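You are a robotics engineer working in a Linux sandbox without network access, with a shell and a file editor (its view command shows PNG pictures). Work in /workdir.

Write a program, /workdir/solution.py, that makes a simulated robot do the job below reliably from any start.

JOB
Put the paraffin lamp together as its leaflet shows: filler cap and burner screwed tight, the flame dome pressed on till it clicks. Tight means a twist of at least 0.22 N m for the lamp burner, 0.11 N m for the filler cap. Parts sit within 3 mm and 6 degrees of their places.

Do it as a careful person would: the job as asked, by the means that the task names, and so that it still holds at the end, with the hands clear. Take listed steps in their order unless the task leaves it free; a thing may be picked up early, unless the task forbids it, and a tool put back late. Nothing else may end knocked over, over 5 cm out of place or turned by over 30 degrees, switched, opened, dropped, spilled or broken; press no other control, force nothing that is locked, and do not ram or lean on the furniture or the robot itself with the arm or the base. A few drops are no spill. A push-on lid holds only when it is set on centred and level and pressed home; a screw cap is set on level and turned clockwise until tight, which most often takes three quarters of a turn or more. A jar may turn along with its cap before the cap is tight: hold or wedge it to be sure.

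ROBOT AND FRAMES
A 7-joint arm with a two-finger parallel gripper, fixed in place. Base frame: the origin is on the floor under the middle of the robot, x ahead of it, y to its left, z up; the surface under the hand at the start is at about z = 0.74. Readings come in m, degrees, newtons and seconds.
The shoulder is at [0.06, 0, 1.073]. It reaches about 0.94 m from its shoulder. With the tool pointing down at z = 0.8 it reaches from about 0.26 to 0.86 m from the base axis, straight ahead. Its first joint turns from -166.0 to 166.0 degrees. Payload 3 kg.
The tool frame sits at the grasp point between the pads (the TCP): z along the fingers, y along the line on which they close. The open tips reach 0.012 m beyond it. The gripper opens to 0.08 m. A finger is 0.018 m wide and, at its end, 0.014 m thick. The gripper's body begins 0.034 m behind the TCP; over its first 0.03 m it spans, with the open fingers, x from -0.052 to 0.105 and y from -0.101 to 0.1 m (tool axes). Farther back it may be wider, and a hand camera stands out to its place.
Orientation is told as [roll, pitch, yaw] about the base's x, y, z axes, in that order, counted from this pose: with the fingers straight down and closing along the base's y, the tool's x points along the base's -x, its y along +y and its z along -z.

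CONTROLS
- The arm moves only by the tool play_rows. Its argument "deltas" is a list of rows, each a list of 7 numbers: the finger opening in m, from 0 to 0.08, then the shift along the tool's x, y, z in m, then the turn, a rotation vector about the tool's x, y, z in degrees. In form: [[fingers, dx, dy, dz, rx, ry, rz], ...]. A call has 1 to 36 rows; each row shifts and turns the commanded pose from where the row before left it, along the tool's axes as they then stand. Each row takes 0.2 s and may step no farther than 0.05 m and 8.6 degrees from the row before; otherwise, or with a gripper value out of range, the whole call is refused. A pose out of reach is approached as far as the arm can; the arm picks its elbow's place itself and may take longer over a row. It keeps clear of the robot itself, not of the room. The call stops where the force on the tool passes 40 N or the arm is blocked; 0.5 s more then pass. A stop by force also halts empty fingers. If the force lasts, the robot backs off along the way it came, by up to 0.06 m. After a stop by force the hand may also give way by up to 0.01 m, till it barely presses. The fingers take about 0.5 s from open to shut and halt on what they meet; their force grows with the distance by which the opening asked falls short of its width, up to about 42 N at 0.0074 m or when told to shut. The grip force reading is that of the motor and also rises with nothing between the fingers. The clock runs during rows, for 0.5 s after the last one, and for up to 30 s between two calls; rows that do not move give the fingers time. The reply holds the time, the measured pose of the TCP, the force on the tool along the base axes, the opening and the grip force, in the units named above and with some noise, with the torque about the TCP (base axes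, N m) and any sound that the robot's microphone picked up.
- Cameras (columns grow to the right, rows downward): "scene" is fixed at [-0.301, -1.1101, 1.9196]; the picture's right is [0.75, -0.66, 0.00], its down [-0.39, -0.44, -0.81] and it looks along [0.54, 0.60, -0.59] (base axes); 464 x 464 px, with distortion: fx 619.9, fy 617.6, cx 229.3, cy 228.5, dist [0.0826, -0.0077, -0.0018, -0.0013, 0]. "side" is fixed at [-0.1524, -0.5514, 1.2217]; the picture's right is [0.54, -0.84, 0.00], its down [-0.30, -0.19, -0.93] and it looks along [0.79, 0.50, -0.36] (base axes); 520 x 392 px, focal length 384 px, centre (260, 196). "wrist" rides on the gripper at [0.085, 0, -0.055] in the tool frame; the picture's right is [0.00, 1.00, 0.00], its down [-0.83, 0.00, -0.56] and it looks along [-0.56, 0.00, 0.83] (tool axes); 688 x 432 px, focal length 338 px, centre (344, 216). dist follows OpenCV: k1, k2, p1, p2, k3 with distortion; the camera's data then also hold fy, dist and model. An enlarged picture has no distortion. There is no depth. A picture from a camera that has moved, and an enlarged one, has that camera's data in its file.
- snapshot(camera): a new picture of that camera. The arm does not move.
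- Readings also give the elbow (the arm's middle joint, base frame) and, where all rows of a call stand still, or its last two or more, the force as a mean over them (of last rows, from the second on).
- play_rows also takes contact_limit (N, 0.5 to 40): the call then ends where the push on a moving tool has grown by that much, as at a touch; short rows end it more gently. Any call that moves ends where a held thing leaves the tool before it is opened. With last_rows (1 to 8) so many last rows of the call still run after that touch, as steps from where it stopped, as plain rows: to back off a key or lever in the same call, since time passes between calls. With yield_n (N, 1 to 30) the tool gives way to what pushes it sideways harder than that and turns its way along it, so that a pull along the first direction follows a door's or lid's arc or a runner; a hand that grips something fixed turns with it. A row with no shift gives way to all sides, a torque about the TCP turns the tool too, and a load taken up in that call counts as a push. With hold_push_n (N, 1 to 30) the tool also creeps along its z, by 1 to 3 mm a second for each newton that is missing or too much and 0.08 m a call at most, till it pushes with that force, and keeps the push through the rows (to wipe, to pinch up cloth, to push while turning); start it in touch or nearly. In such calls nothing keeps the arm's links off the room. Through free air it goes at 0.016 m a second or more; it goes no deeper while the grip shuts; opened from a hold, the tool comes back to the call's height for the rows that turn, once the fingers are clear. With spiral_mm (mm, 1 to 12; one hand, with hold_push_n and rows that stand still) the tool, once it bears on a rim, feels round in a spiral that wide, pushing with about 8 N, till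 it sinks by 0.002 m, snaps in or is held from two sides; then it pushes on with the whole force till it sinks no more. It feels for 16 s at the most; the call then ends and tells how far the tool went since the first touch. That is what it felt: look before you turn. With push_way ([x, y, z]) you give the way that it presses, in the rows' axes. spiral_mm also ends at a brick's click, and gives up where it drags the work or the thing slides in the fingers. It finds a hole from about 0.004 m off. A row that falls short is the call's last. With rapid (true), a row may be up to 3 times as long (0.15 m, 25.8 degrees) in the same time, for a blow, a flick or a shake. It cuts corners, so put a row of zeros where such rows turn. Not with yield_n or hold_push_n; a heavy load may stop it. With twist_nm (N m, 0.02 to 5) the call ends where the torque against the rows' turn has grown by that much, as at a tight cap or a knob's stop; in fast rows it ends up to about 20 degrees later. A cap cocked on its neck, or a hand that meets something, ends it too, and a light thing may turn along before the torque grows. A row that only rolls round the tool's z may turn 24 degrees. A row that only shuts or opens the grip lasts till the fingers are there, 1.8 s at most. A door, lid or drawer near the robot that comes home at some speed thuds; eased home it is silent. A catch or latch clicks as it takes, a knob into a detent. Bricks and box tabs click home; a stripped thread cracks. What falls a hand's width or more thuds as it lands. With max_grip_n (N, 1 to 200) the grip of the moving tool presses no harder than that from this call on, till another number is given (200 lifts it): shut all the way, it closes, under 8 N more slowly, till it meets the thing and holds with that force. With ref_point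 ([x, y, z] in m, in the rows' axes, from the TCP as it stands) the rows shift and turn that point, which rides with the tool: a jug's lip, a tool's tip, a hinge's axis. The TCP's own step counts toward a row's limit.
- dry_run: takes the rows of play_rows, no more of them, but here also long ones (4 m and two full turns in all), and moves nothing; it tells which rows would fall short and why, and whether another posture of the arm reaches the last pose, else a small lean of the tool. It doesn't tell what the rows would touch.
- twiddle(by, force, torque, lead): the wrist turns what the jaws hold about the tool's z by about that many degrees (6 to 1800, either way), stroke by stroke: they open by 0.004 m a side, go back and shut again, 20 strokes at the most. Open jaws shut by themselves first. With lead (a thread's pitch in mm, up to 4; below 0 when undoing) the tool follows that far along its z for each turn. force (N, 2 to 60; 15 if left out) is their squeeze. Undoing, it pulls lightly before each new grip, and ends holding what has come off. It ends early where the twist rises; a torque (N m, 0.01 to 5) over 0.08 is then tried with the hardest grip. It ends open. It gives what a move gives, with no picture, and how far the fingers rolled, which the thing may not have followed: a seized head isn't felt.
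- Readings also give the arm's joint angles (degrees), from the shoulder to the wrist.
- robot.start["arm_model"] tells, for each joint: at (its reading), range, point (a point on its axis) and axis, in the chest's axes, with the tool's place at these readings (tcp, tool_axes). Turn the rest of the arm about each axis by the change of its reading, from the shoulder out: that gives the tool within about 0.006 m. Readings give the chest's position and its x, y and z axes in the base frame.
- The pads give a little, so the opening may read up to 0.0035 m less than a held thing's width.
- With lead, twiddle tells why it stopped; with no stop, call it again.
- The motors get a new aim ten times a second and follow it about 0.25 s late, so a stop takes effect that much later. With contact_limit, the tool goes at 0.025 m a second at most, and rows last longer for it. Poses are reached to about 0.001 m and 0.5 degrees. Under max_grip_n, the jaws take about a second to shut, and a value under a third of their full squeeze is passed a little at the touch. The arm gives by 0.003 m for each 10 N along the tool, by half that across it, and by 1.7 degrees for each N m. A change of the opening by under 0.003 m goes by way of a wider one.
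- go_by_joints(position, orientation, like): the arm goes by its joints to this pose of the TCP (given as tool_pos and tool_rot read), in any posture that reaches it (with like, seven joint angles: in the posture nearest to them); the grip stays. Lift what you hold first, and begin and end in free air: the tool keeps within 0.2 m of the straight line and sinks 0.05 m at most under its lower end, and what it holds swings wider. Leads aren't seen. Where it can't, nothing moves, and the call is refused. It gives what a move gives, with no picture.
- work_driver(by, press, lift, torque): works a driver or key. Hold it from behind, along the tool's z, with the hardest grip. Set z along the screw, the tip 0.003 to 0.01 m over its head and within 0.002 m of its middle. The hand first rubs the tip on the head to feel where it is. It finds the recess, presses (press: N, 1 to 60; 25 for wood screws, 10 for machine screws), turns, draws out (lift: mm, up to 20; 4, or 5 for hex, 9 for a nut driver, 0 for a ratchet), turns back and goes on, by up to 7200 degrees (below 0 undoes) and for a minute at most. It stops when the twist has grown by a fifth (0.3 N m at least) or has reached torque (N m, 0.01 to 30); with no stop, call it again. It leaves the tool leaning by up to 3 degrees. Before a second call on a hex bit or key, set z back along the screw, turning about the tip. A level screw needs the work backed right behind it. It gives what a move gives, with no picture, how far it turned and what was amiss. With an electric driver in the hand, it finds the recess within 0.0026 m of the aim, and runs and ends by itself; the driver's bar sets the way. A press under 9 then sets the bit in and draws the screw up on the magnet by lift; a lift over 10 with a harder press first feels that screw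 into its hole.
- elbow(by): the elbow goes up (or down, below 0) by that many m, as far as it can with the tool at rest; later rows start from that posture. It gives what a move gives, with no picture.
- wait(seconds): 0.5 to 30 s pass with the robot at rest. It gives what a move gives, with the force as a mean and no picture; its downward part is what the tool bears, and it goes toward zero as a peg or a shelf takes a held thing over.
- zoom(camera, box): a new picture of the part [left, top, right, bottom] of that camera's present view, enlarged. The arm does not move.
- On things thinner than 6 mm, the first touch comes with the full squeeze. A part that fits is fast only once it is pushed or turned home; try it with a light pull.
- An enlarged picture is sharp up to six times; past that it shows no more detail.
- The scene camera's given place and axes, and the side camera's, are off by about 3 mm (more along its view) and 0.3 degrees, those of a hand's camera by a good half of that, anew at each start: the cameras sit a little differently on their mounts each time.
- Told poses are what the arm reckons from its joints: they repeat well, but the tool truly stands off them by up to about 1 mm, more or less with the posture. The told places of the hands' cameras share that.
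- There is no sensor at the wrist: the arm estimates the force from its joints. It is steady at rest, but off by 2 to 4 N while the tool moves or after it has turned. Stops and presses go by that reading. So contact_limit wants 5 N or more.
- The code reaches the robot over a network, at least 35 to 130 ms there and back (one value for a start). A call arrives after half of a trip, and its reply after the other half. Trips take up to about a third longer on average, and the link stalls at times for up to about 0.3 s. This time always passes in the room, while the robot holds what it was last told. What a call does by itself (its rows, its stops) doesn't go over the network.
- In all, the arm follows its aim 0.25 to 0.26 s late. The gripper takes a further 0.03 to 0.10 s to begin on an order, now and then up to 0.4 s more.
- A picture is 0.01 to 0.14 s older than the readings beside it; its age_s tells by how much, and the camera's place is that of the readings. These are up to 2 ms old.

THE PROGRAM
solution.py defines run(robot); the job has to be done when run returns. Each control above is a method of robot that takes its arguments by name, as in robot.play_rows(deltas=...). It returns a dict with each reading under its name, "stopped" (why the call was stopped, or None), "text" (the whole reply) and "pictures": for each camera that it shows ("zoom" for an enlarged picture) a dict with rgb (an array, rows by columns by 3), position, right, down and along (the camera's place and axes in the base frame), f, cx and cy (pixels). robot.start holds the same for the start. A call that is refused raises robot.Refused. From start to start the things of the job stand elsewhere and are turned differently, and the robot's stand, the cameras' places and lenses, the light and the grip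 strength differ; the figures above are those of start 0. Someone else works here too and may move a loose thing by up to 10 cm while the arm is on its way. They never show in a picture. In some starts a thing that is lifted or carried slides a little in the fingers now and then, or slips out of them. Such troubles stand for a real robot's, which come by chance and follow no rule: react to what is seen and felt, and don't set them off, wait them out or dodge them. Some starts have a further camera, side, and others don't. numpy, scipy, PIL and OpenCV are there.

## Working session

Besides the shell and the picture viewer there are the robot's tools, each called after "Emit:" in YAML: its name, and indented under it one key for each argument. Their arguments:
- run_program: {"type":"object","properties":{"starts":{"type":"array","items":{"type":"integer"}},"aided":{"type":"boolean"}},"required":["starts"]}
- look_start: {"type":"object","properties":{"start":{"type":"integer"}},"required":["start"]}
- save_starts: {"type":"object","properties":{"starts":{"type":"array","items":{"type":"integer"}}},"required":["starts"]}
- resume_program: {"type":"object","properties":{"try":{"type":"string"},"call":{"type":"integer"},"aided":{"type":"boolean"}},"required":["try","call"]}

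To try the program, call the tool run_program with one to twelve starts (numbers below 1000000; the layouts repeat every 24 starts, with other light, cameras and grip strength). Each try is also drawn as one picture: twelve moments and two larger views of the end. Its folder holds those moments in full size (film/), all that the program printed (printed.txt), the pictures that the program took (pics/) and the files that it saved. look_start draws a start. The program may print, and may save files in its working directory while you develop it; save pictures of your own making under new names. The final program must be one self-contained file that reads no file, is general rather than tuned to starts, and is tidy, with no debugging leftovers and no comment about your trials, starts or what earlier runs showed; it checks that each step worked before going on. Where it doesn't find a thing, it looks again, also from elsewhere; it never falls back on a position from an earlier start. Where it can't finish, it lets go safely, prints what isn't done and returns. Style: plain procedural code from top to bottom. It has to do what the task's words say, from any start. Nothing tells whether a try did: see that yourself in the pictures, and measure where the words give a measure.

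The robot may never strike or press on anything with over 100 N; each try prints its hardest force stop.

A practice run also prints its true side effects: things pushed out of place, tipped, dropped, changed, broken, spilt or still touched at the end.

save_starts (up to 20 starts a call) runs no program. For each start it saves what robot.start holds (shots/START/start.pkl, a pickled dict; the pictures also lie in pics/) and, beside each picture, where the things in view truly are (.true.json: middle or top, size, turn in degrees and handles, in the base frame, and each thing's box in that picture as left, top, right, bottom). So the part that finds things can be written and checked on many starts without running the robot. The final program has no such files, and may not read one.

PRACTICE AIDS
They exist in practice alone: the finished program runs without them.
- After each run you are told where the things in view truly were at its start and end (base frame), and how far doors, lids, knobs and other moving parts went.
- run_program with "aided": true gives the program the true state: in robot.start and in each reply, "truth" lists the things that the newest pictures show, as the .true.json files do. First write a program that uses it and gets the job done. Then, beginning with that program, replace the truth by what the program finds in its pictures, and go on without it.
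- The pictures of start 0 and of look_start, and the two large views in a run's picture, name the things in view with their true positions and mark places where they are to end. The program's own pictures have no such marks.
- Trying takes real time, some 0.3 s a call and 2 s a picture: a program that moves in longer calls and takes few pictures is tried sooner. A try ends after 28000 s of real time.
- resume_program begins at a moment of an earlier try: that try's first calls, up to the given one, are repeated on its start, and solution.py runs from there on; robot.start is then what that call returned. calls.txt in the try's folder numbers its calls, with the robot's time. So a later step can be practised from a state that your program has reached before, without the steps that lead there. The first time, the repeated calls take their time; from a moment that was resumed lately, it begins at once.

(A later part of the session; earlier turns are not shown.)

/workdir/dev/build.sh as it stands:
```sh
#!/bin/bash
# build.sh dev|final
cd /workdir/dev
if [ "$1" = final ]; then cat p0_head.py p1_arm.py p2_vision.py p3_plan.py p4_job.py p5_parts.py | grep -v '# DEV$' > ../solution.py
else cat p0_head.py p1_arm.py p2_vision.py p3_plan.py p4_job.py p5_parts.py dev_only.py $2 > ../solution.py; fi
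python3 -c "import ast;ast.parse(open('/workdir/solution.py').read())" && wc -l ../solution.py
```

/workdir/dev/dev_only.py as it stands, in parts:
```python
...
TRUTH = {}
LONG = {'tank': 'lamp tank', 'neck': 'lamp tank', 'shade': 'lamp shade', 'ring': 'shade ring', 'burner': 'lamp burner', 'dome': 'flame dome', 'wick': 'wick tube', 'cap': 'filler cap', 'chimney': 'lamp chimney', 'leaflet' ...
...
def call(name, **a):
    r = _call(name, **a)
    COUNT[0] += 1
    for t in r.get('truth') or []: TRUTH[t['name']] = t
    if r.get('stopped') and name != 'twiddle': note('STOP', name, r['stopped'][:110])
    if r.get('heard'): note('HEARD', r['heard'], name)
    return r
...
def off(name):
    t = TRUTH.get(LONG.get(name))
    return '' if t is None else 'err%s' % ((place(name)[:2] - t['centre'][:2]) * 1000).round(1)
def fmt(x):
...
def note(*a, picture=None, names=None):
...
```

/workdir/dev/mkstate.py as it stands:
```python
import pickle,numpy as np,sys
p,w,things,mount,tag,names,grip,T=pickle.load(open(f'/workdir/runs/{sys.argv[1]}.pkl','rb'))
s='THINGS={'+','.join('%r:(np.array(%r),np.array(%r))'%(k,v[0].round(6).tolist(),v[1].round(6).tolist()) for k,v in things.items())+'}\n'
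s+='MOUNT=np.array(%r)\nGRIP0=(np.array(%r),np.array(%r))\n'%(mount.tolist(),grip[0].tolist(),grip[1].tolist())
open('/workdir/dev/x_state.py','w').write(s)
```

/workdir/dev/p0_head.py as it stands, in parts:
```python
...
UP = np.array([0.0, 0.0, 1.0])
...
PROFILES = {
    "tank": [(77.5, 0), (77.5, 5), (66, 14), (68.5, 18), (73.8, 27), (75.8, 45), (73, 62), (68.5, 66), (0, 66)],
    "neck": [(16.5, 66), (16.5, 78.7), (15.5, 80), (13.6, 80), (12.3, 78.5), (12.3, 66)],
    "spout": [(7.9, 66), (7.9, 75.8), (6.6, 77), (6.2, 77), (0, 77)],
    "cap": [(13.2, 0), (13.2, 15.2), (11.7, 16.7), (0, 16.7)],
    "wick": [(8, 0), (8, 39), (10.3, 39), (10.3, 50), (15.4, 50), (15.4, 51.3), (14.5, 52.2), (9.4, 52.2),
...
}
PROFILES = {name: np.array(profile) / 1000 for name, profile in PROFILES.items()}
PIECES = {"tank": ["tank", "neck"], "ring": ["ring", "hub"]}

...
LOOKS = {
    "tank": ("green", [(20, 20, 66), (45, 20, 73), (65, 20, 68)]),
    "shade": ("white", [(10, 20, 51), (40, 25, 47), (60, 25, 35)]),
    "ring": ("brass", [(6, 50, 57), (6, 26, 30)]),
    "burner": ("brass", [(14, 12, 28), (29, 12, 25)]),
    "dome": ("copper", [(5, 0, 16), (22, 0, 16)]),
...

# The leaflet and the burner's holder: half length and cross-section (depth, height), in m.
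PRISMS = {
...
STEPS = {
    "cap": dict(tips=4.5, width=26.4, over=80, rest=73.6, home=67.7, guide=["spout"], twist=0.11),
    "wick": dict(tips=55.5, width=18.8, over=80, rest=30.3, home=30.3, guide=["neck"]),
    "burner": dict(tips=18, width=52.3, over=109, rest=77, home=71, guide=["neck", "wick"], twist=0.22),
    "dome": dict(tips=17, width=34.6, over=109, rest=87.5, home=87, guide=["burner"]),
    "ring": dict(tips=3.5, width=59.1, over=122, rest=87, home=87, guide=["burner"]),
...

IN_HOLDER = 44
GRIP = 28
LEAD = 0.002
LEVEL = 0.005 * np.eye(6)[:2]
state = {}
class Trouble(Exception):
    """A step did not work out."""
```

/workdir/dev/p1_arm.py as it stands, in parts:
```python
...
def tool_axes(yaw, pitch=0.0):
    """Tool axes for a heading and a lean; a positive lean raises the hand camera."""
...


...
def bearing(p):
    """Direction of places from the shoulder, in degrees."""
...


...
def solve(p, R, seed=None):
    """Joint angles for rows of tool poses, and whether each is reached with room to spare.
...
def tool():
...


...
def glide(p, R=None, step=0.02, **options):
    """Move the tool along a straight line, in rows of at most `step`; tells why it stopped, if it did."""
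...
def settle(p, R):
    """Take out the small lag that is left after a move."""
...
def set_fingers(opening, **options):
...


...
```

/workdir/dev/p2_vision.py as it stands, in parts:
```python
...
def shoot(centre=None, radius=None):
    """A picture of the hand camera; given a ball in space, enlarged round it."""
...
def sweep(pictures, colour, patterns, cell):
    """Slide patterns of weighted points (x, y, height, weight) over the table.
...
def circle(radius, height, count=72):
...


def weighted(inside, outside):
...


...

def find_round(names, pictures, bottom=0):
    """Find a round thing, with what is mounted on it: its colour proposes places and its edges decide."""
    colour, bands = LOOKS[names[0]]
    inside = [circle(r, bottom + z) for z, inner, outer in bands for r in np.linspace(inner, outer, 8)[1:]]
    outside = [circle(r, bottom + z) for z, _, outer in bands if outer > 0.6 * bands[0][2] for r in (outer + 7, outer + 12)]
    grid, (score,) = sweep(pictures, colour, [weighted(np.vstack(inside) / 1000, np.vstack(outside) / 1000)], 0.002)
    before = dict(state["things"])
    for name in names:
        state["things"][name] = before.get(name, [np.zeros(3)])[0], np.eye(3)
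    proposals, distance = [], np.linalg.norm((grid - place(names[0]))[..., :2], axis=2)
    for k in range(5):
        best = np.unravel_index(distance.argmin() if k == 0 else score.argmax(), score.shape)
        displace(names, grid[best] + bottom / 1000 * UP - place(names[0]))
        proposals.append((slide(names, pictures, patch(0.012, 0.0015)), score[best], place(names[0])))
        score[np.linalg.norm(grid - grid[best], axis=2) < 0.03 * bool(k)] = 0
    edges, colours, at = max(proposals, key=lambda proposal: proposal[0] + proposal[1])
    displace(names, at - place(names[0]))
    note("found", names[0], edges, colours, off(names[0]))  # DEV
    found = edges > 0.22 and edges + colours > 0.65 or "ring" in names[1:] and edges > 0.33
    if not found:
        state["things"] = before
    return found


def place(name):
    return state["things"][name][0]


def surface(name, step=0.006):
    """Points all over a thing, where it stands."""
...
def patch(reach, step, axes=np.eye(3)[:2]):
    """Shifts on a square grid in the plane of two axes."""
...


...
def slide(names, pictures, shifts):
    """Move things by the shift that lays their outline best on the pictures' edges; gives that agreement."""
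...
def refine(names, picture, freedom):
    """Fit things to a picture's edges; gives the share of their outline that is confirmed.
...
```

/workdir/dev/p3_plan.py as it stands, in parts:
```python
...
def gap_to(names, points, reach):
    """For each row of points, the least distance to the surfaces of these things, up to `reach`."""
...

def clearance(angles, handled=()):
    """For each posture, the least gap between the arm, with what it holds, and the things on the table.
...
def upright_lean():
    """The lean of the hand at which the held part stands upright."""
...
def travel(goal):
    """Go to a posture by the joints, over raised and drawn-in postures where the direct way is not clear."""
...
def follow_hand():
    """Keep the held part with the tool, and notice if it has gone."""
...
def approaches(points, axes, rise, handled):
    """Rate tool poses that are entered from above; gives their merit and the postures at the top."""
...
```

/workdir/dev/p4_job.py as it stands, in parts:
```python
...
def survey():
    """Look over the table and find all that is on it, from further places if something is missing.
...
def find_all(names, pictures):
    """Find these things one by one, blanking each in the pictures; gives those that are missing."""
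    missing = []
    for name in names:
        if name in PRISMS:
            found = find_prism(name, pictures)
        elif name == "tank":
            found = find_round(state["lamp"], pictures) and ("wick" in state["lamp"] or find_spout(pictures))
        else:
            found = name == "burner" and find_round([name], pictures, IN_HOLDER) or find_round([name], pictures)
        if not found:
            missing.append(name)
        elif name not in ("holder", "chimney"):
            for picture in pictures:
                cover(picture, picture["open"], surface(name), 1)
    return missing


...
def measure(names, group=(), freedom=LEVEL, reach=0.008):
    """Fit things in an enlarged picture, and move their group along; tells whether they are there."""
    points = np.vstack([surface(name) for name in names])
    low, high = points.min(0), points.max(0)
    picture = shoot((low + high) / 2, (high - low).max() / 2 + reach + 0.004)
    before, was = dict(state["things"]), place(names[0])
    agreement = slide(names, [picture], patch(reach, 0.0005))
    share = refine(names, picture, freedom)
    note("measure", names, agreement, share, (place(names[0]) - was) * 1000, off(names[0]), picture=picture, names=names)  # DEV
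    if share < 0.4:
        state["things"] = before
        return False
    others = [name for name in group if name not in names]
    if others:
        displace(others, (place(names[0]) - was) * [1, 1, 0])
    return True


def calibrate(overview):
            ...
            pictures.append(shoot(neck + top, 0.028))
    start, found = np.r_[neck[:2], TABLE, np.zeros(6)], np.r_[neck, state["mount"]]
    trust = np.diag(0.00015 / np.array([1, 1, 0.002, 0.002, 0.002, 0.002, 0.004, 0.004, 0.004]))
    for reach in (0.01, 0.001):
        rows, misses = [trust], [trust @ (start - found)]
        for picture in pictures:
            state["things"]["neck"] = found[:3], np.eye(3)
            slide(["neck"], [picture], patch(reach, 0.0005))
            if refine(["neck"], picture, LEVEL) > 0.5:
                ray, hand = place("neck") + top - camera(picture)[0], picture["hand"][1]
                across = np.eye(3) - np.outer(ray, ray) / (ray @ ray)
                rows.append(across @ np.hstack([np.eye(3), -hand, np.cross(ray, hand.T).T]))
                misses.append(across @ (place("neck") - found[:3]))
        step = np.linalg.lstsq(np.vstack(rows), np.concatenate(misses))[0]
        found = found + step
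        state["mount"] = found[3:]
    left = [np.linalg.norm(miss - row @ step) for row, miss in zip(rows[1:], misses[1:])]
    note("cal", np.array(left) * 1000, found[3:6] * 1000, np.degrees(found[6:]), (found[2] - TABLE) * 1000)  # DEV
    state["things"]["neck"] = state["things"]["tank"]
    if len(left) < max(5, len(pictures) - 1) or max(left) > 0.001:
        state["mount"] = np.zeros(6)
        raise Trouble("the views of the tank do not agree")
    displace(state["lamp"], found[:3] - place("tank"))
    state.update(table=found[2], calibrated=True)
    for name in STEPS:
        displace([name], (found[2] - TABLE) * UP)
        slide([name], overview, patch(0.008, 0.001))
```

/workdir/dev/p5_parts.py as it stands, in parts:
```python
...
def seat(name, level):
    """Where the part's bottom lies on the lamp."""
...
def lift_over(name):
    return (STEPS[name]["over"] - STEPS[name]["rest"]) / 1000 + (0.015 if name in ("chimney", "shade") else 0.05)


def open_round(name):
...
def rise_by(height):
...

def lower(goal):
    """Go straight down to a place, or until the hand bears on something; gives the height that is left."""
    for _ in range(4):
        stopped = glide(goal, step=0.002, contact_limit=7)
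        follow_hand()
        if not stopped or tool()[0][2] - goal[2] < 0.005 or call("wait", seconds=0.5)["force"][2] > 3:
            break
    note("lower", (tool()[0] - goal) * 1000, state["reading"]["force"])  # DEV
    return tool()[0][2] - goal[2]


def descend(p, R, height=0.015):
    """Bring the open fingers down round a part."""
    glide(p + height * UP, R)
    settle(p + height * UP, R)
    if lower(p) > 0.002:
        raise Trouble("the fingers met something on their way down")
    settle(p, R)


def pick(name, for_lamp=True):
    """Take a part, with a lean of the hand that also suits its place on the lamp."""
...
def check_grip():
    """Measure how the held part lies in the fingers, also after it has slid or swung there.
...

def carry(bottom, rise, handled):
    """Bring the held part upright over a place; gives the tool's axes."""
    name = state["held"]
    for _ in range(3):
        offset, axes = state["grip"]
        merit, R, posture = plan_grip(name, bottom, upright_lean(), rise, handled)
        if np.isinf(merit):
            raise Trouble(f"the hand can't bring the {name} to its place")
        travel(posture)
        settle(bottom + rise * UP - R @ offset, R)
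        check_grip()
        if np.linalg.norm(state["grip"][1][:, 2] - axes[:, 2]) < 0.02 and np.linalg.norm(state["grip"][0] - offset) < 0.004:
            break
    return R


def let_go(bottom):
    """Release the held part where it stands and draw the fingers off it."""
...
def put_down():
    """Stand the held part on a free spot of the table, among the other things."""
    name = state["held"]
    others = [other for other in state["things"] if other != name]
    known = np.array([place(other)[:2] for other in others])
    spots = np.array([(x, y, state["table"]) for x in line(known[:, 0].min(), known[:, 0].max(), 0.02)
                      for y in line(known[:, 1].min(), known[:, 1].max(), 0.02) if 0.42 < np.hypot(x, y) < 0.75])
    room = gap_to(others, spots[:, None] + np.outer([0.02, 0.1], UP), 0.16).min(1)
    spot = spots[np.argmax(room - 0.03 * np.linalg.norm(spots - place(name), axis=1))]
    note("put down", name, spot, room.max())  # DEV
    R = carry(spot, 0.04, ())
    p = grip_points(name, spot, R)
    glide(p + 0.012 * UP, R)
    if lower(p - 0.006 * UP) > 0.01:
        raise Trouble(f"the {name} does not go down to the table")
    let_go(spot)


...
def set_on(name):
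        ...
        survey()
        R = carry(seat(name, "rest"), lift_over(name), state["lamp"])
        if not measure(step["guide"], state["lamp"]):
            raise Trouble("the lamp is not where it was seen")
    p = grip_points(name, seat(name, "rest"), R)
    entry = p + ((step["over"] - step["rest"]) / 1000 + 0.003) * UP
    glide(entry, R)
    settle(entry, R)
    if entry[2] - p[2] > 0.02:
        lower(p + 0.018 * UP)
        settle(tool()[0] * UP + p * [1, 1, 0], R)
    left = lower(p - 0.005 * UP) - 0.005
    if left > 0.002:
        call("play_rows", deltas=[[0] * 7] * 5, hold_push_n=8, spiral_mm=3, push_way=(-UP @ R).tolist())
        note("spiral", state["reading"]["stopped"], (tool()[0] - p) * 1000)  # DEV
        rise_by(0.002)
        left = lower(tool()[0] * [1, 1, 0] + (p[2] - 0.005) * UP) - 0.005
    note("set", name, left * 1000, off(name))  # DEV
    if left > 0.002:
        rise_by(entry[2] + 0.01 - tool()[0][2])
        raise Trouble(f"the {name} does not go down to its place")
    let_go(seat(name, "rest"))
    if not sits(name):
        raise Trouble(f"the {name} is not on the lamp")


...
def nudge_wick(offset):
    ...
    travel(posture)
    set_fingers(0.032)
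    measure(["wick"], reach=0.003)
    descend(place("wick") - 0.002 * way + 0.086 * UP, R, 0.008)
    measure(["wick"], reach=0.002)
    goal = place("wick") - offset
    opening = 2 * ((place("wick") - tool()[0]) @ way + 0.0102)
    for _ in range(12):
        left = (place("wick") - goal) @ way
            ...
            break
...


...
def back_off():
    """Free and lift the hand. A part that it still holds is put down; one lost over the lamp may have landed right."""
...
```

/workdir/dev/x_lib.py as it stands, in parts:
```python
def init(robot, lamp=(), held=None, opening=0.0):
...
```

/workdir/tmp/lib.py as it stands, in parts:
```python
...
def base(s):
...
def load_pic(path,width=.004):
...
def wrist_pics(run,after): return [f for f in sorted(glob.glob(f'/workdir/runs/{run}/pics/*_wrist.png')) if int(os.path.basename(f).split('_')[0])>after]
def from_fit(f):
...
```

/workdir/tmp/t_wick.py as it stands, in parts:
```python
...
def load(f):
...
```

```bash
cd /workdir; cat > tmp/ed.py <<'E'
def sub(f,a,b,n=1):
    f='/workdir/dev/'+f+'.py'; s=open(f).read(); assert s.count(a)>=1,(f,a); open(f,'w').write(s.replace(a,b,n))
def block(f,start,end,new):
    f='/workdir/dev/'+f+'.py'; s=open(f).read(); a=s.index(start); b=s.index(end,a) if end else len(s); open(f,'w').write(s[:a]+new+s[b:])
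E
cd tmp; python3 - <<'E'
from ed import *
sub('p4_job','if refine(["neck"], picture, LEVEL) > 0.5:','if refine(["neck"], picture, LEVEL) > 0.35:')
sub('p4_job','max(5, len(pictures) - 1)','max(5, len(pictures) - 2)')
sub('p4_job','    if share < 0.4:\n','    if share < 0.3 or share + agreement < 0.72:\n')
block('p5_parts','def lower(goal):','def descend(','''def lower(goal, beyond=0.0):
    """Go straight down to a place, or a little beyond, until the hand bears on something; gives the height left.

    The force reading wavers, so a stop counts as a touch only near the goal or if the hand gets no further."""
    left = np.inf
    while True:
        stopped = glide(goal - beyond * UP, step=0.002, contact_limit=7)
        follow_hand()
        before, left = left, tool()[0][2] - goal[2]
        if not stopped or left < 0.0015 or before - left < 0.0008:
            note("lower", (tool()[0] - goal) * 1000, state["reading"]["force"])  # DEV
            return left


''')
sub('p5_parts','''    if lower(p - 0.006 * UP) > 0.01:
''','''    if lower(p, 0.006) > 0.002 and height_over(spot) > 0.004:
''')
sub('p5_parts','''def carry(''','''def height_over(bottom):
    """How high the held part stands over a place, by a new look at it."""
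    check_grip()
    return place(state["held"])[2] - bottom[2]


def carry(''')
block('p5_parts','    if entry[2] - p[2] > 0.02:','    let_go(seat(name, "rest"))','''    if entry[2] - p[2] > 0.02 and lower(p + 0.018 * UP) < 0.002:
        settle(tool()[0] * UP + p * [1, 1, 0], R)
    if lower(p, 0.005) > 0.002 and height_over(seat(name, "rest")) > 0.002:
        call("play_rows", deltas=[[0] * 7] * 5, hold_push_n=8, spiral_mm=3, push_way=(-UP @ R).tolist())
        note("spiral", state["reading"]["stopped"], (tool()[0] - p) * 1000)  # DEV
        rise_by(0.002)
        lower(tool()[0] * [1, 1, 0] + p[2] * UP, 0.005)
        if height_over(seat(name, "rest")) > 0.002:
            rise_by(entry[2] - p[2] + 0.01)
            raise Trouble(f"the {name} does not go down to its place")
    note("set", name, (place(name) - seat(name, "rest")) * 1000, off(name))  # DEV
''')
sub('p5_parts','(0.015 if name in ("chimney", "shade") else 0.05)','(0.02 if name in ("chimney", "shade") else 0.05)')
sub('p5_parts','''    set_fingers(0.032)
    measure(["wick"], reach=0.003)
    descend(place("wick") - 0.002 * way''','''    set_fingers(0.034)
    measure(["wick"], reach=0.003)
    descend(place("wick") - 0.003 * way''')
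sub('p5_parts','@ way + 0.0102)\n    for _ in range(12):','@ way + 0.0115)\n    for _ in range(20):')
sub('p5_parts','''        set_fingers(0.032)
        measure(["wick"], reach=0.002)''','''        set_fingers(0.034)
        measure(["wick"], reach=0.002)''')
sub('dev_only',"name != 'twiddle'","name != 'twiddle' and 'as much as was asked' not in r['stopped']")
E
cd ..; sed -i 's/s+=.MOUNT=/grip=grip or (np.zeros(3),np.eye(3))\n&/' dev/mkstate.py; python3 dev/mkstate.py 031_start1/fit01; grep -n "" runs/031_start1/calls.txt | sed -n 36,42p; sed -n '/ cal /,+3p' runs/031_start1/log.txt | cut -c1-120
cat > dev/x1.py <<'E'
def run(robot):
    init(robot, opening=0.004)
    out = []
    for name in ['cap', 'wick', 'burner', 'dome', 'ring', 'chimney', 'shade']:
        for h in (0.02, 0.035, 0.05, 0.05):
            try:
                pick(name, for_lamp=False)
                rise_by(h - 0.05)
            except Trouble as t:
                print(name, t); back_off(); break
            state['held'] = None; set_fingers(STEPS[name]['width'] / 1000 + .003); call('wait', seconds=1.5); open_round(name); rise_by(0.08)
            call('snapshot', camera='scene'); t = TRUTH[LONG[name]]
            print(name, h, t['centre'], 'tilt', t['tilt'], 'yaw', t['yaw'], state['reading'].get('heard') or '', state['sounds'][-30:]); state['sounds'] = ''
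            if t['tilt'] > 3: del state['things'][name]; break
            state['things'][name] = np.array([*t['centre'][:2], t['foot_top_z'][0] - .0006]), np.eye(3)
    try: survey()
    except Trouble as t: print(t)
    pickle.dump((dict(TRUTH), state['things'], state['mount']), open('end.pkl', 'wb'))
E
cat dev/x_state.py dev/x_lib.py dev/x1.py > dev/x.py; dev/build.sh dev x.py
```

```text
36:36 62.6 s zoom
37:37 65.3 s go_by_joints
38:38 65.4 s zoom
39:39 68.5 s play_rows
40:40 72.5 s go_by_joints
41:41 75.2 s go_by_joints
42:42 76.0 s play_rows
38 t65 cal [0.07 0.054 0.107 0.04 0.035 0.14 0.108 0.113] [1.8 0.9 -0.8] [0.014 -0.097 -0.172] -0.62
39 t68 pick cap (1.32) [-3.3 52.8 0 76.3 0 50.9 -83.3]
39 t68 travel 0.0377 0.035 (0 167 0)
46 t78 measure (cap) 0.539 0.885 [2.3 0.8 0] err[ 0.8 -1.2] fit01
1343 ../solution.py
```

Emit:
resume_program:
  try: "031_start1"
  call: 38
  aided: true

```text
start 1: the program ran to its end; ended at 834 s after 701 calls; force stops 0; side effects: none; picture: runs/032_start1/film.png
truly, at the start (base frame, m): lamp tank middle [0.662, -0.142, 0.78], turned 179.0 degrees; wick tube middle [0.773, -0.265, 0.78], turned 79.0 degrees; shade ring middle [0.653, 0.029, 0.746], turned -22.0 degrees; lamp chimney middle [0.761, -0.371, 0.807], turned 81.0 degrees; lamp shade middle [0.693, 0.232, 0.782], turned 28.0 degrees; filler cap middle [0.8, -0.041, 0.749], turned 67.0 degrees; lamp burner middle [0.627, -0.38, 0.799], turned -75.0 degrees; flame dome middle [0.832, -0.148, 0.757], turned 115.0 degrees
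truly, at the end (base frame, m): lamp tank middle [0.662, -0.142, 0.78], turned 179.0 degrees; wick tube middle [0.775, -0.263, 0.78], turned 80.0 degrees; shade ring middle [0.653, 0.03, 0.746], turned -23.0 degrees; lamp chimney middle [0.761, -0.37, 0.807], turned 81.0 degrees; lamp shade middle [0.694, 0.232, 0.782], turned 30.0 degrees; filler cap middle [0.751, -0.024, 0.748], turned 119.0 degrees; lamp burner middle [0.628, -0.38, 0.799], turned -74.0 degrees; flame dome middle [0.827, -0.146, 0.757], turned 113.0 degrees; wooden wick holder middle [0.617, -0.341, 0.768], turned -74.0 degrees
cap 0.02 [0.808, -0.032, 0.749] tilt 0 yaw 42.0  
cap 0.035 [0.809, -0.033, 0.749] tilt 0 yaw 42.0  
cap 0.05 [0.815, -0.033, 0.749] tilt 0 yaw 43.0  
cap 0.05 [0.751, -0.024, 0.748] tilt 180 yaw 119.0  
wick 0.02 [0.773, -0.266, 0.78] tilt 0 yaw 79.0  
wick 0.035 [0.776, -0.264, 0.78] tilt 0 yaw 79.0  
wick 0.05 [0.775, -0.264, 0.78] tilt 0 yaw 80.0  
wick 0.05 [0.775, -0.263, 0.78] tilt 0 yaw 80.0  
burner 0.02 [0.627, -0.381, 0.799] tilt 0 yaw -74.0  
burner 0.035 [0.627, -0.38, 0.799] tilt 0 yaw -74.0  
burner 0.05 [0.628, -0.38, 0.799] tilt 0 yaw -75.0  
burner 0.05 [0.628, -0.38, 0.799] tilt 0 yaw -74.0  
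dome 0.02 [0.827, -0.145, 0.757] tilt 0 yaw 115.0  
dome 0.035 [0.827, -0.145, 0.757] tilt 0 yaw 115.0  
dome 0.05 [0.827, -0.146, 0.757] tilt 0 yaw 114.0  
dome 0.05 [0.827, -0.146, 0.757] tilt 0 yaw 113.0  
ring 0.02 [0.654, 0.03, 0.746] tilt 0 yaw -22.0  
ring 0.035 [0.654, 0.03, 0.746] tilt 0 yaw -22.0  
ring the ring has slipped out of the fingers
chimney 0.02 [0.762, -0.371, 0.807] tilt 0 yaw 81.0  
chimney 0.035 [0.762, -0.371, 0.807] tilt 0 yaw 81.0  
chimney 0.05 [0.761, -0.37, 0.807] tilt 0 yaw 81.0  
chimney 0.05 [0.761, -0.37, 0.807] tilt 0 yaw 81.0  
shade 0.02 [0.693, 0.232, 0.782] tilt 0 yaw 30.0  
shade 0.035 [0.693, 0.232, 0.782] tilt 0 yaw 30.0  
shade 0.05 [0.693, 0.232, 0.782] tilt 0 yaw 30.0  
shade 0.05 [0.694, 0.232, 0.782] tilt 0 yaw 30.0
```

```bash
cd /workdir
cat > dev/x1.py <<'E'
def truth(name):
    call('snapshot', camera='scene'); return TRUTH[LONG[name]]
def tip(name, tilt):
    pick(name, for_lamp=False)
    others = [o for o in state['things'] if o != name]
    spots = np.array([(x, y, state['table']) for x in np.arange(.4, .8, .02) for y in np.arange(-.3, .32, .02) if .45 < np.hypot(x, y) < .75])
    spot = spots[gap_to(others, spots[:, None] + np.outer([0.02, 0.1], UP), 0.2).min(1).argmax()]
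    lean = upright_lean() + tilt
    for h in np.arange(.02, .2, .005):
        axes = np.array([tool_axes(yaw, lean) for yaw in range(0, 360, 20)])
        merit, post = approaches(np.tile(spot + h * UP, (len(axes), 1)), axes, .05, ())
        low = ((surface(name) - tool()[0]) @ tool()[1] @ axes[0].T)[:, 2].min()
        if np.isfinite(merit.max()) and h + low > .002: break
    rise_by(.05); travel(post[merit.argmax()]); check_grip(); glide(spot + h * UP, axes[merit.argmax()], step=.005)
    state['held'] = None; open_round(name); call('wait', seconds=2); rise_by(.08); call('wait', seconds=3)
    t = truth(name); print(name, 'released at', round(h, 3), round(h + low, 3), t, state['sounds'][-30:]); state['sounds'] = ''
    state['things'][name] = np.array([*t['centre'][:2], state['table']]), np.eye(3)
def closeups(name):
    t = truth(name); c = np.array(t['centre']); set_fingers(.08)
    for k, yaw in enumerate((0, 120, 240)):
        R = tool_axes(bearing(c) + yaw - 30); (q,), (ok,) = solve(c + .11 * UP, R)
        if ok and clearance(q)[0] > .02:
            travel(q); note('close', name, t, picture=shoot(c, max(t['size']) / 2 + .008), names=[name])
def run(robot):
    init(robot, opening=0.004); done = []
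    for name, tilt in PLAN:
        try: tip(name, tilt); done.append(name)
        except Trouble as t: print(name, t); back_off()
    for name in done: closeups(name)
    try: survey()
    except Trouble as t: print(t)
    pickle.dump((dict(TRUTH), state['things'], state['mount']), open('end.pkl', 'wb'))
PLAN = [('cap', 85), ('wick', 70), ('dome', 80), ('burner', 80), ('chimney', 60), ('shade', -85)]
E
cp dev/x1.py dev/x_tip.py; cat dev/x_state.py dev/x_lib.py dev/x1.py > dev/x.py; dev/build.sh dev x.py
```

```text
1358 ../solution.py
```

Emit:
resume_program:
  try: "031_start1"
  call: 38
  aided: true

```text
start 1: the program ran to its end; ended at 488 s after 278 calls; force stops 0; side effects: none; picture: runs/033_start1/film.png
truly, at the start (base frame, m): lamp tank middle [0.662, -0.142, 0.78], turned 179.0 degrees; wick tube middle [0.773, -0.265, 0.78], turned 79.0 degrees; shade ring middle [0.653, 0.029, 0.746], turned -22.0 degrees; lamp chimney middle [0.761, -0.371, 0.807], turned 81.0 degrees; lamp shade middle [0.693, 0.232, 0.782], turned 28.0 degrees; filler cap middle [0.8, -0.041, 0.749], turned 67.0 degrees; lamp burner middle [0.627, -0.38, 0.799], turned -75.0 degrees; flame dome middle [0.832, -0.148, 0.757], turned 115.0 degrees
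truly, at the end (base frame, m): lamp tank middle [0.662, -0.142, 0.78], turned 179.0 degrees; wick tube middle [0.815, -0.267, 0.754], turned 87.0 degrees; shade ring middle [0.653, 0.029, 0.746], turned -22.0 degrees; lamp chimney middle [0.428, 0.08, 0.764], turned -175.0 degrees; lamp shade middle [0.617, 0.304, 0.782], turned 147.0 degrees; lamp burner middle [0.449, -0.103, 0.755], turned 55.0 degrees; flame dome middle [0.372, -0.18, 0.757], turned 30.0 degrees; wooden wick holder middle [0.616, -0.342, 0.768], turned -75.0 degrees
cap released at 0.06 0.045 {'name': 'filler cap', 'centre': [0.391, 0.223, 0.754], 'size': [0.027, 0.027, 0.017], 'yaw': -111.0, 'tilt': 90, 'foot_top_z': [0.738, 0.769]} 
wick the wick has slipped out of the fingers
dome released at 0.04 0.018 {'name': 'flame dome', 'centre': [0.372, -0.18, 0.757], 'size': [0.034, 0.034, 0.035], 'yaw': 30.0, 'tilt': 0, 'foot_top_z': [0.74, 0.775]} 
burner released at 0.055 0.023 {'name': 'lamp burner', 'centre': [0.449, -0.103, 0.755], 'size': [0.059, 0.059, 0.031], 'yaw': 55.0, 'tilt': 0, 'foot_top_z': [0.74, 0.771]} 
chimney released at 0.085 0.003 {'name': 'lamp chimney', 'centre': [0.428, 0.08, 0.764], 'size': [0.053, 0.053, 0.135], 'yaw': -175.0, 'tilt': 95, 'foot_top_z': [0.731, 0.797]} 
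shade released at 0.07 0.007 {'name': 'lamp shade', 'centre': [0.617, 0.304, 0.782], 'size': [0.106, 0.106, 0.084], 'yaw': 147.0, 'tilt': 118, 'foot_top_z': [0.715, 0.848]} 
not found: shade, wick, chimney
```

```bash
cd /workdir; grep -E "close|found|STOP|HEARD|inhand" runs/033_start1/log.txt | cut -c1-170 | head -60; python3 mont.py tmp/m.png 4 344 $(grep close runs/033_start1/log.txt | awk '{print "runs/033_start1/"$NF".jpg"}') runs/033_start1/film/$(ls runs/033_start1/film | tail -3 | head -1)
```

```text
21 t88 inhand cap 0.906 1 [0.012 -0.87 -0.882] [0.384 -0.241 -0] fit02
27 t99 inhand cap 0.832 30 [-2.8 0.5 -1.4] [-2.6 -0.1 0] fit03
53 t136 inhand wick 0.594 1 [0.606 0.437 0.006] [-0.184 -0.283 0.001] fit05
55 t142 STOP play_rows stopped in row 6: the held thing left the tool; the commanded pose is now the measured one
78 t171 inhand dome 0.935 1 [0.256 -1.12 -0.308] [0.14 0.09 -0.038] fit07
84 t182 inhand dome 0.932 1 [-2.6 1.4 -1.7] [0.761 -0.051 -0.198] fit08
110 t213 inhand burner 0.826 1 [0 -0.197 -1.07] [0.196 -0.06 0] fit10
116 t225 inhand burner 0.755 1 [-0.6 -0.3 -1.5] [0.041 -0.066 0] fit11
143 t261 inhand chimney 0.708 1 [0.68 0.395 -0.18] [0.067 -0.221 0.02] fit13
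149 t276 inhand chimney 0.638 30 [-3 -1 3] [0.5 0.489 0.136] fit14
175 t309 inhand shade 0.959 1 [0.666 -0.012 -0.641] [0.076 -0.012 0.146] fit16
180 t320 inhand shade 0.825 30 [3.3 -0.6 1.2] [-0.043 -0.005 -0.082] fit17
191 t340 close cap {'name': 'filler cap', 'centre': [0.391, 0.223, 0.754], 'size': [0.027, 0.027, 0.017], 'yaw': -111.0, 'tilt': 90, 'foot_top_z': [0.738, 0.769]} fit18
194 t345 close cap {'name': 'filler cap', 'centre': [0.391, 0.223, 0.754], 'size': [0.027, 0.027, 0.017], 'yaw': -111.0, 'tilt': 90, 'foot_top_z': [0.738, 0.769]} fit19
201 t354 close dome {'name': 'flame dome', 'centre': [0.372, -0.18, 0.757], 'size': [0.034, 0.034, 0.035], 'yaw': 30.0, 'tilt': 0, 'foot_top_z': [0.74, 0.775]} fit20
204 t358 close dome {'name': 'flame dome', 'centre': [0.372, -0.18, 0.757], 'size': [0.034, 0.034, 0.035], 'yaw': 30.0, 'tilt': 0, 'foot_top_z': [0.74, 0.775]} fit21
209 t364 close burner {'name': 'lamp burner', 'centre': [0.449, -0.103, 0.755], 'size': [0.059, 0.059, 0.031], 'yaw': 55.0, 'tilt': 0, 'foot_top_z': [0.74, 0.771]} fit22
212 t369 close burner {'name': 'lamp burner', 'centre': [0.449, -0.103, 0.755], 'size': [0.059, 0.059, 0.031], 'yaw': 55.0, 'tilt': 0, 'foot_top_z': [0.74, 0.771]} fit23
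218 t376 close chimney {'name': 'lamp chimney', 'centre': [0.428, 0.08, 0.764], 'size': [0.053, 0.053, 0.135], 'yaw': -175.0, 'tilt': 95, 'foot_top_z': [0.731, 0.797]} fi
221 t381 close chimney {'name': 'lamp chimney', 'centre': [0.428, 0.08, 0.764], 'size': [0.053, 0.053, 0.135], 'yaw': -175.0, 'tilt': 95, 'foot_top_z': [0.731, 0.797]} fi
243 t410 found tank 0.733 0.374 err[ 0. -2.]
243 t410 found shade 0.199 0.316 err[11.  6.]
243 t410 found ring 0.778 0.663 err[ 1. -1.]
243 t410 found burner 0.256 0.31 err[-9.  2.]
243 t410 found burner 0.753 0.766 err[ 1. -1.]
243 t410 found dome 0.738 0.602 err[ 1.5 -1.5]
243 t410 found wick 0.253 0.485 err[-415.5  476.5]
243 t410 found cap 0.127 0.602 err[ 438.5 -487. ]
243 t410 found chimney 0.132 0.3 err[-29.   2.]
259 t444 found tank 0.738 0.411 err[ 0. -2.]
259 t444 found shade 0.211 0.324 err[11.  6.]
259 t444 found ring 0.774 0.694 err[ 1. -1.]
259 t444 found burner 0.328 0.364 err[-8.   0.5]
259 t444 found dome 0.803 0.582 err[ 2.  -1.5]
259 t444 found wick 0.183 0.438 err[-430.   483.5]
259 t444 found cap 0.476 0.776 err[2.5 1. ]
259 t444 found chimney 0.0429 0.291 err[50.5 10.5]
278 t487 found tank 0.742 0.411 err[ 0. -2.]
278 t487 found shade 0.208 0.334 err[9.  7.5]
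278 t487 found ring 0.777 0.697 err[ 1. -1.]
278 t487 found burner 0.317 0.359 err[-6.5  4.5]
278 t487 found dome 0.846 0.625 err[ 2.  -1.5]
278 t487 found wick 0.172 0.451 err[-426.5  474.5]
278 t487 found cap 0.506 0.805 err[2.5 1. ]
278 t487 found chimney 0.0481 0.306 err[52. 10.]
```

View /workdir/tmp/m.png

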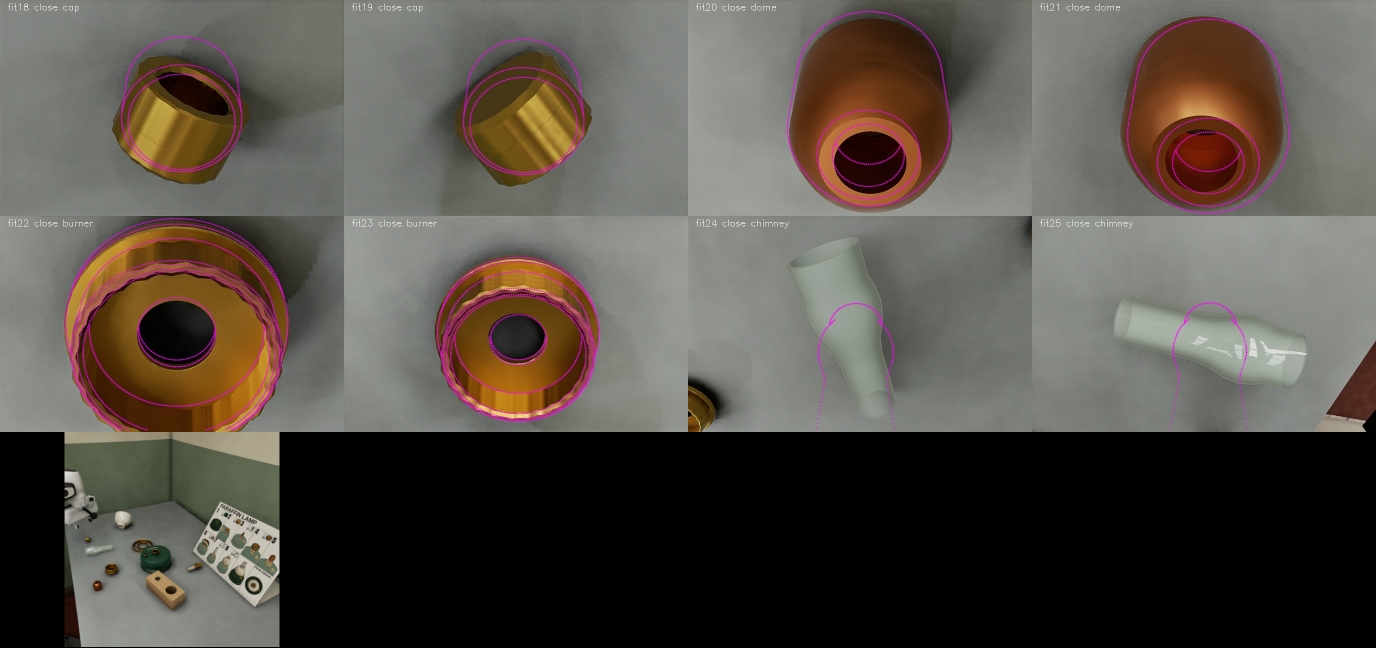

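```bash
cd /workdir
cd tmp; python3 - <<'E'
from ed import *
block('p0_head','    "cap": [(13.2, 0)','}\nPROFILES = {name','''    "cap": [(9.5, 10), (9.5, 0), (13.2, 0), (13.2, 15.2), (11.7, 16.7), (0, 16.7)],
    "wick": [(0, 0), (8, 0), (8, 39), (10.3, 39), (10.3, 50), (15.4, 50), (15.4, 51.3), (14.5, 52.2), (9.4, 52.2),
             (9.4, 74.8), (8.4, 75.9), (7.5, 75.9), (7.5, 78), (6.8, 78.8), (0, 78.8)],
    "burner": [(17, 0), (20.5, 0), (20.5, 11.5), (29.5, 11.5), (29.5, 15.5), (26.2, 16.2), (26.1, 30.2), (25.4, 31),
               (24.4, 31), (23.2, 29.6), (23.2, 16.1), (10.3, 15.9), (10.4, 12)],
    "dome": [(15, 0), (17.3, 0), (17.3, 24.8), (14.8, 31.1), (10.4, 35), (7.3, 35), (7.3, 26)],
    "ring": [(57.35, 0), (57.35, 12.2), (54.6, 12), (54.6, 2.1), (48.6, 2), (48.5, 0)],
    "hub": [(29.6, 0), (29.5, 10.7), (27.3, 10.4), (27.2, 0)],
    "chimney": [(20, 0), (22.5, 0), (22.4, 17), (26.1, 33.2), (26.2, 42.2), (19.2, 67.8), (17.9, 79), (17.9, 135),
                (15, 135)],
    "shade": [(50.3, 0), (53.3, 0), (53.3, 13.3), (52.5, 26), (48.2, 41.8), (36, 59.9), (25.2, 68), (25.2, 84),
              (22.1, 84), (22.2, 68)],
''')
sub('p0_head','''# The leaflet and the burner's holder''','''# How a dropped part may come to rest, besides upright on the table: height of its support in mm, tilt in degrees.
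IN_HOLDER = (44, 0)
RESTS = {
    "cap": [(0, 90), (0, 180)],
    "wick": [(0, 81.6), (0, 106.5)],
    "burner": [IN_HOLDER, (55, 0), (0, 103), (0, 180)],
    "dome": [(0, 90), (0, 180)],
    "ring": [],
    "chimney": [(0, 95)],
    "shade": [(0, 106), (0, 118.5)],
}

# The leaflet and the burner's holder''')
sub('p0_head','IN_HOLDER = 44\n','')
block('p2_vision','def find_round(','def place(name)','''def dip(name, upness):
    """How far a part reaches below the middle of its bottom, given the cosine of its tilt."""
    r, z = PROFILES[name].T
    return (np.multiply.outer(np.sqrt(np.abs(1 - upness ** 2)), r) - np.multiply.outer(upness, z)).max(-1)


def propose(name, pictures, support, tilt):
    """Poses of a thing, resting in this way, that its colour speaks for, each with its score."""
    colour, bands = LOOKS[name]
    lying = tilt % 180 > 0
    count = 2 if lying else 72
    inside = [circle(r, z, count) for z, inner, outer in bands for r in np.linspace(inner, outer, 8)[1:]]
    outside = [circle(r, z, count) for z, _, outer in bands if outer > 0.6 * bands[0][2] for r in (outer + 7, outer + 12)]
    inside, outside = np.vstack(inside) / 1000, np.vstack(outside) / 1000
    yaws = np.arange(0, 360 if lying else 1, 5)
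    turns = Rotation.from_euler("xz", [(tilt, yaw) for yaw in yaws], degrees=True).as_matrix()
    feet = (support / 1000 + dip(name, turns[0, 2, 2])) * UP - turns @ inside.mean(0) * [1, 1, 0]
    patterns = [weighted(inside @ R.T + foot, outside @ R.T + foot).round(5) for R, foot in zip(turns, feet)]
    grid, scores = sweep(pictures, colour, patterns, 0.002)
    places = []
    if name in state["things"] and not tilt:
        places.append(np.unravel_index(np.linalg.norm(grid - place(name), axis=2).argmin(), grid.shape[:2]))
    left = scores.max(0)
    for _ in range(2 if lying else 4):
        places.append(np.unravel_index(left.argmax(), left.shape))
        left[np.linalg.norm(grid - grid[places[-1]], axis=2) < 0.03] = 0
    return [(grid[at] + foot, R, score[at]) for at in places for R, foot, score in zip(turns, feet, scores)
            if score[at] >= 0.5 * scores[:, *at].max() or not lying]


def find_round(names, pictures, rests):
    """Find a round thing, with what is mounted on it: its colour proposes poses and its edges decide."""
    before, proposals = state["things"], []
    for p, R, colours in [pose for rest in rests for pose in propose(names[0], pictures, *rest)]:
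        offsets = [before[name][0] - before[names[0]][0] if name in before else 0 for name in names]
        state["things"] = before | {name: (p + offset, R) for name, offset in zip(names, offsets)}
        proposals.append((slide(names, pictures, patch(0.012, 0.0015)), colours, state["things"]))
    edges, colours, state["things"] = max(proposals, key=lambda proposal: proposal[0] + 0.5 * proposal[1])
    note("found", names[0], edges, colours, off(names[0]), len(proposals), state["things"][names[0]][1][:, 2])  # DEV
    found = edges > 0.22 and edges + colours > 0.65 or "ring" in names[1:] and edges > 0.33
    if not found:
        state["things"] = before
    return found


''')
sub('p4_job','''find_round(state["lamp"], pictures) and''','''find_round(state["lamp"], pictures, [(0, 0)]) and''')
sub('p4_job','''            found = name == "burner" and find_round([name], pictures, IN_HOLDER) or find_round([name], pictures)
''','''            rests = RESTS[name] if name in state["dropped"] else [IN_HOLDER] * (name == "burner")
            found = find_round([name], pictures, [(0, 0), *rests])
''')
sub('dev_only',"((place(name)[:2] - t['centre'][:2]) * 1000)","((place(name)[:2] + state['things'][name][1][:2, 2] * t['size'][2] / 2 - t['centre'][:2]) * 1000)")
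E
cd ..; dev/build.sh dev; cat > tmp/t_fall.py <<'E'
from lib import *
run=sys.argv[1]; after=int(sys.argv[2]); base(int(run.split('start')[1])); fs=wrist_pics(run,after); print(len(fs))
for k in map(int,sys.argv[4:]):
    from_fit(f'{run}/{sys.argv[3]}')
    if os.path.exists(f'/workdir/runs/{run}/end.pkl'): S.TRUTH.update(pickle.load(open(f'/workdir/runs/{run}/end.pkl','rb'))[0])
    S.state['dropped']=set(S.STEPS); pics=[load_pic(f) for f in fs[:k]]
    t0=[time.time()]
    def note(*a,**k): print('%.0fs'%(time.time()-t0[0]),*map(S.fmt,a),{k:v for k,v in S.TRUTH.get(S.LONG[a[1]],{}).items() if k in('yaw','tilt')}); t0[0]=time.time()
    S.note=note
    print(S.find_all([*S.PRISMS,*S.LOOKS],pics))
    pickle.dump(S.state['things'],open('fallen.pkl','wb'))
E
cd tmp; python3 t_fall.py 033_start1 260 fit25 8
```

```text
1344 ../solution.py
22
2s prism leaflet [0.99 -0.348 0.739] -88 0.496 {'yaw': -87.0, 'tilt': 0}
1s prism holder [0.618 -0.336 0.739] 282 0.603 {'yaw': -75.0, 'tilt': 0}
1s found tank 0.738 0.373 err[ 0.  -1.5] 5 [0 0 1] {'yaw': 179.0, 'tilt': 0}
13s found shade 0.704 0.649 err[ 0.3 -1.8] 135 [-0.504 -0.72 -0.477] {'yaw': 147.0, 'tilt': 118}
1s found ring 0.779 0.661 err[ 1. -1.] 5 [0 0 1] {'yaw': -22.0, 'tilt': 0}
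9s found burner 0.756 0.761 err[ 1. -1.] 121 [0 0 1] {'yaw': 55.0, 'tilt': 0}
5s found dome 0.738 0.601 err[ 1.5 -1.5] 117 [0 0 1] {'yaw': 30.0, 'tilt': 0}
14s found wick 0.424 0.791 err[ 0.2 -1.3] 260 [0.986 -0.086 0.146] {'yaw': 87.0, 'tilt': 81}
4s found cap 0.475 0.665 err[1.  2.5] 145 [0 0 1] {'yaw': -111.0, 'tilt': 90}
7s found chimney 0.466 0.753 err[0.5 4.5] 25 [0.996 -0 -0.087] {'yaw': -175.0, 'tilt': 95}
[]
```

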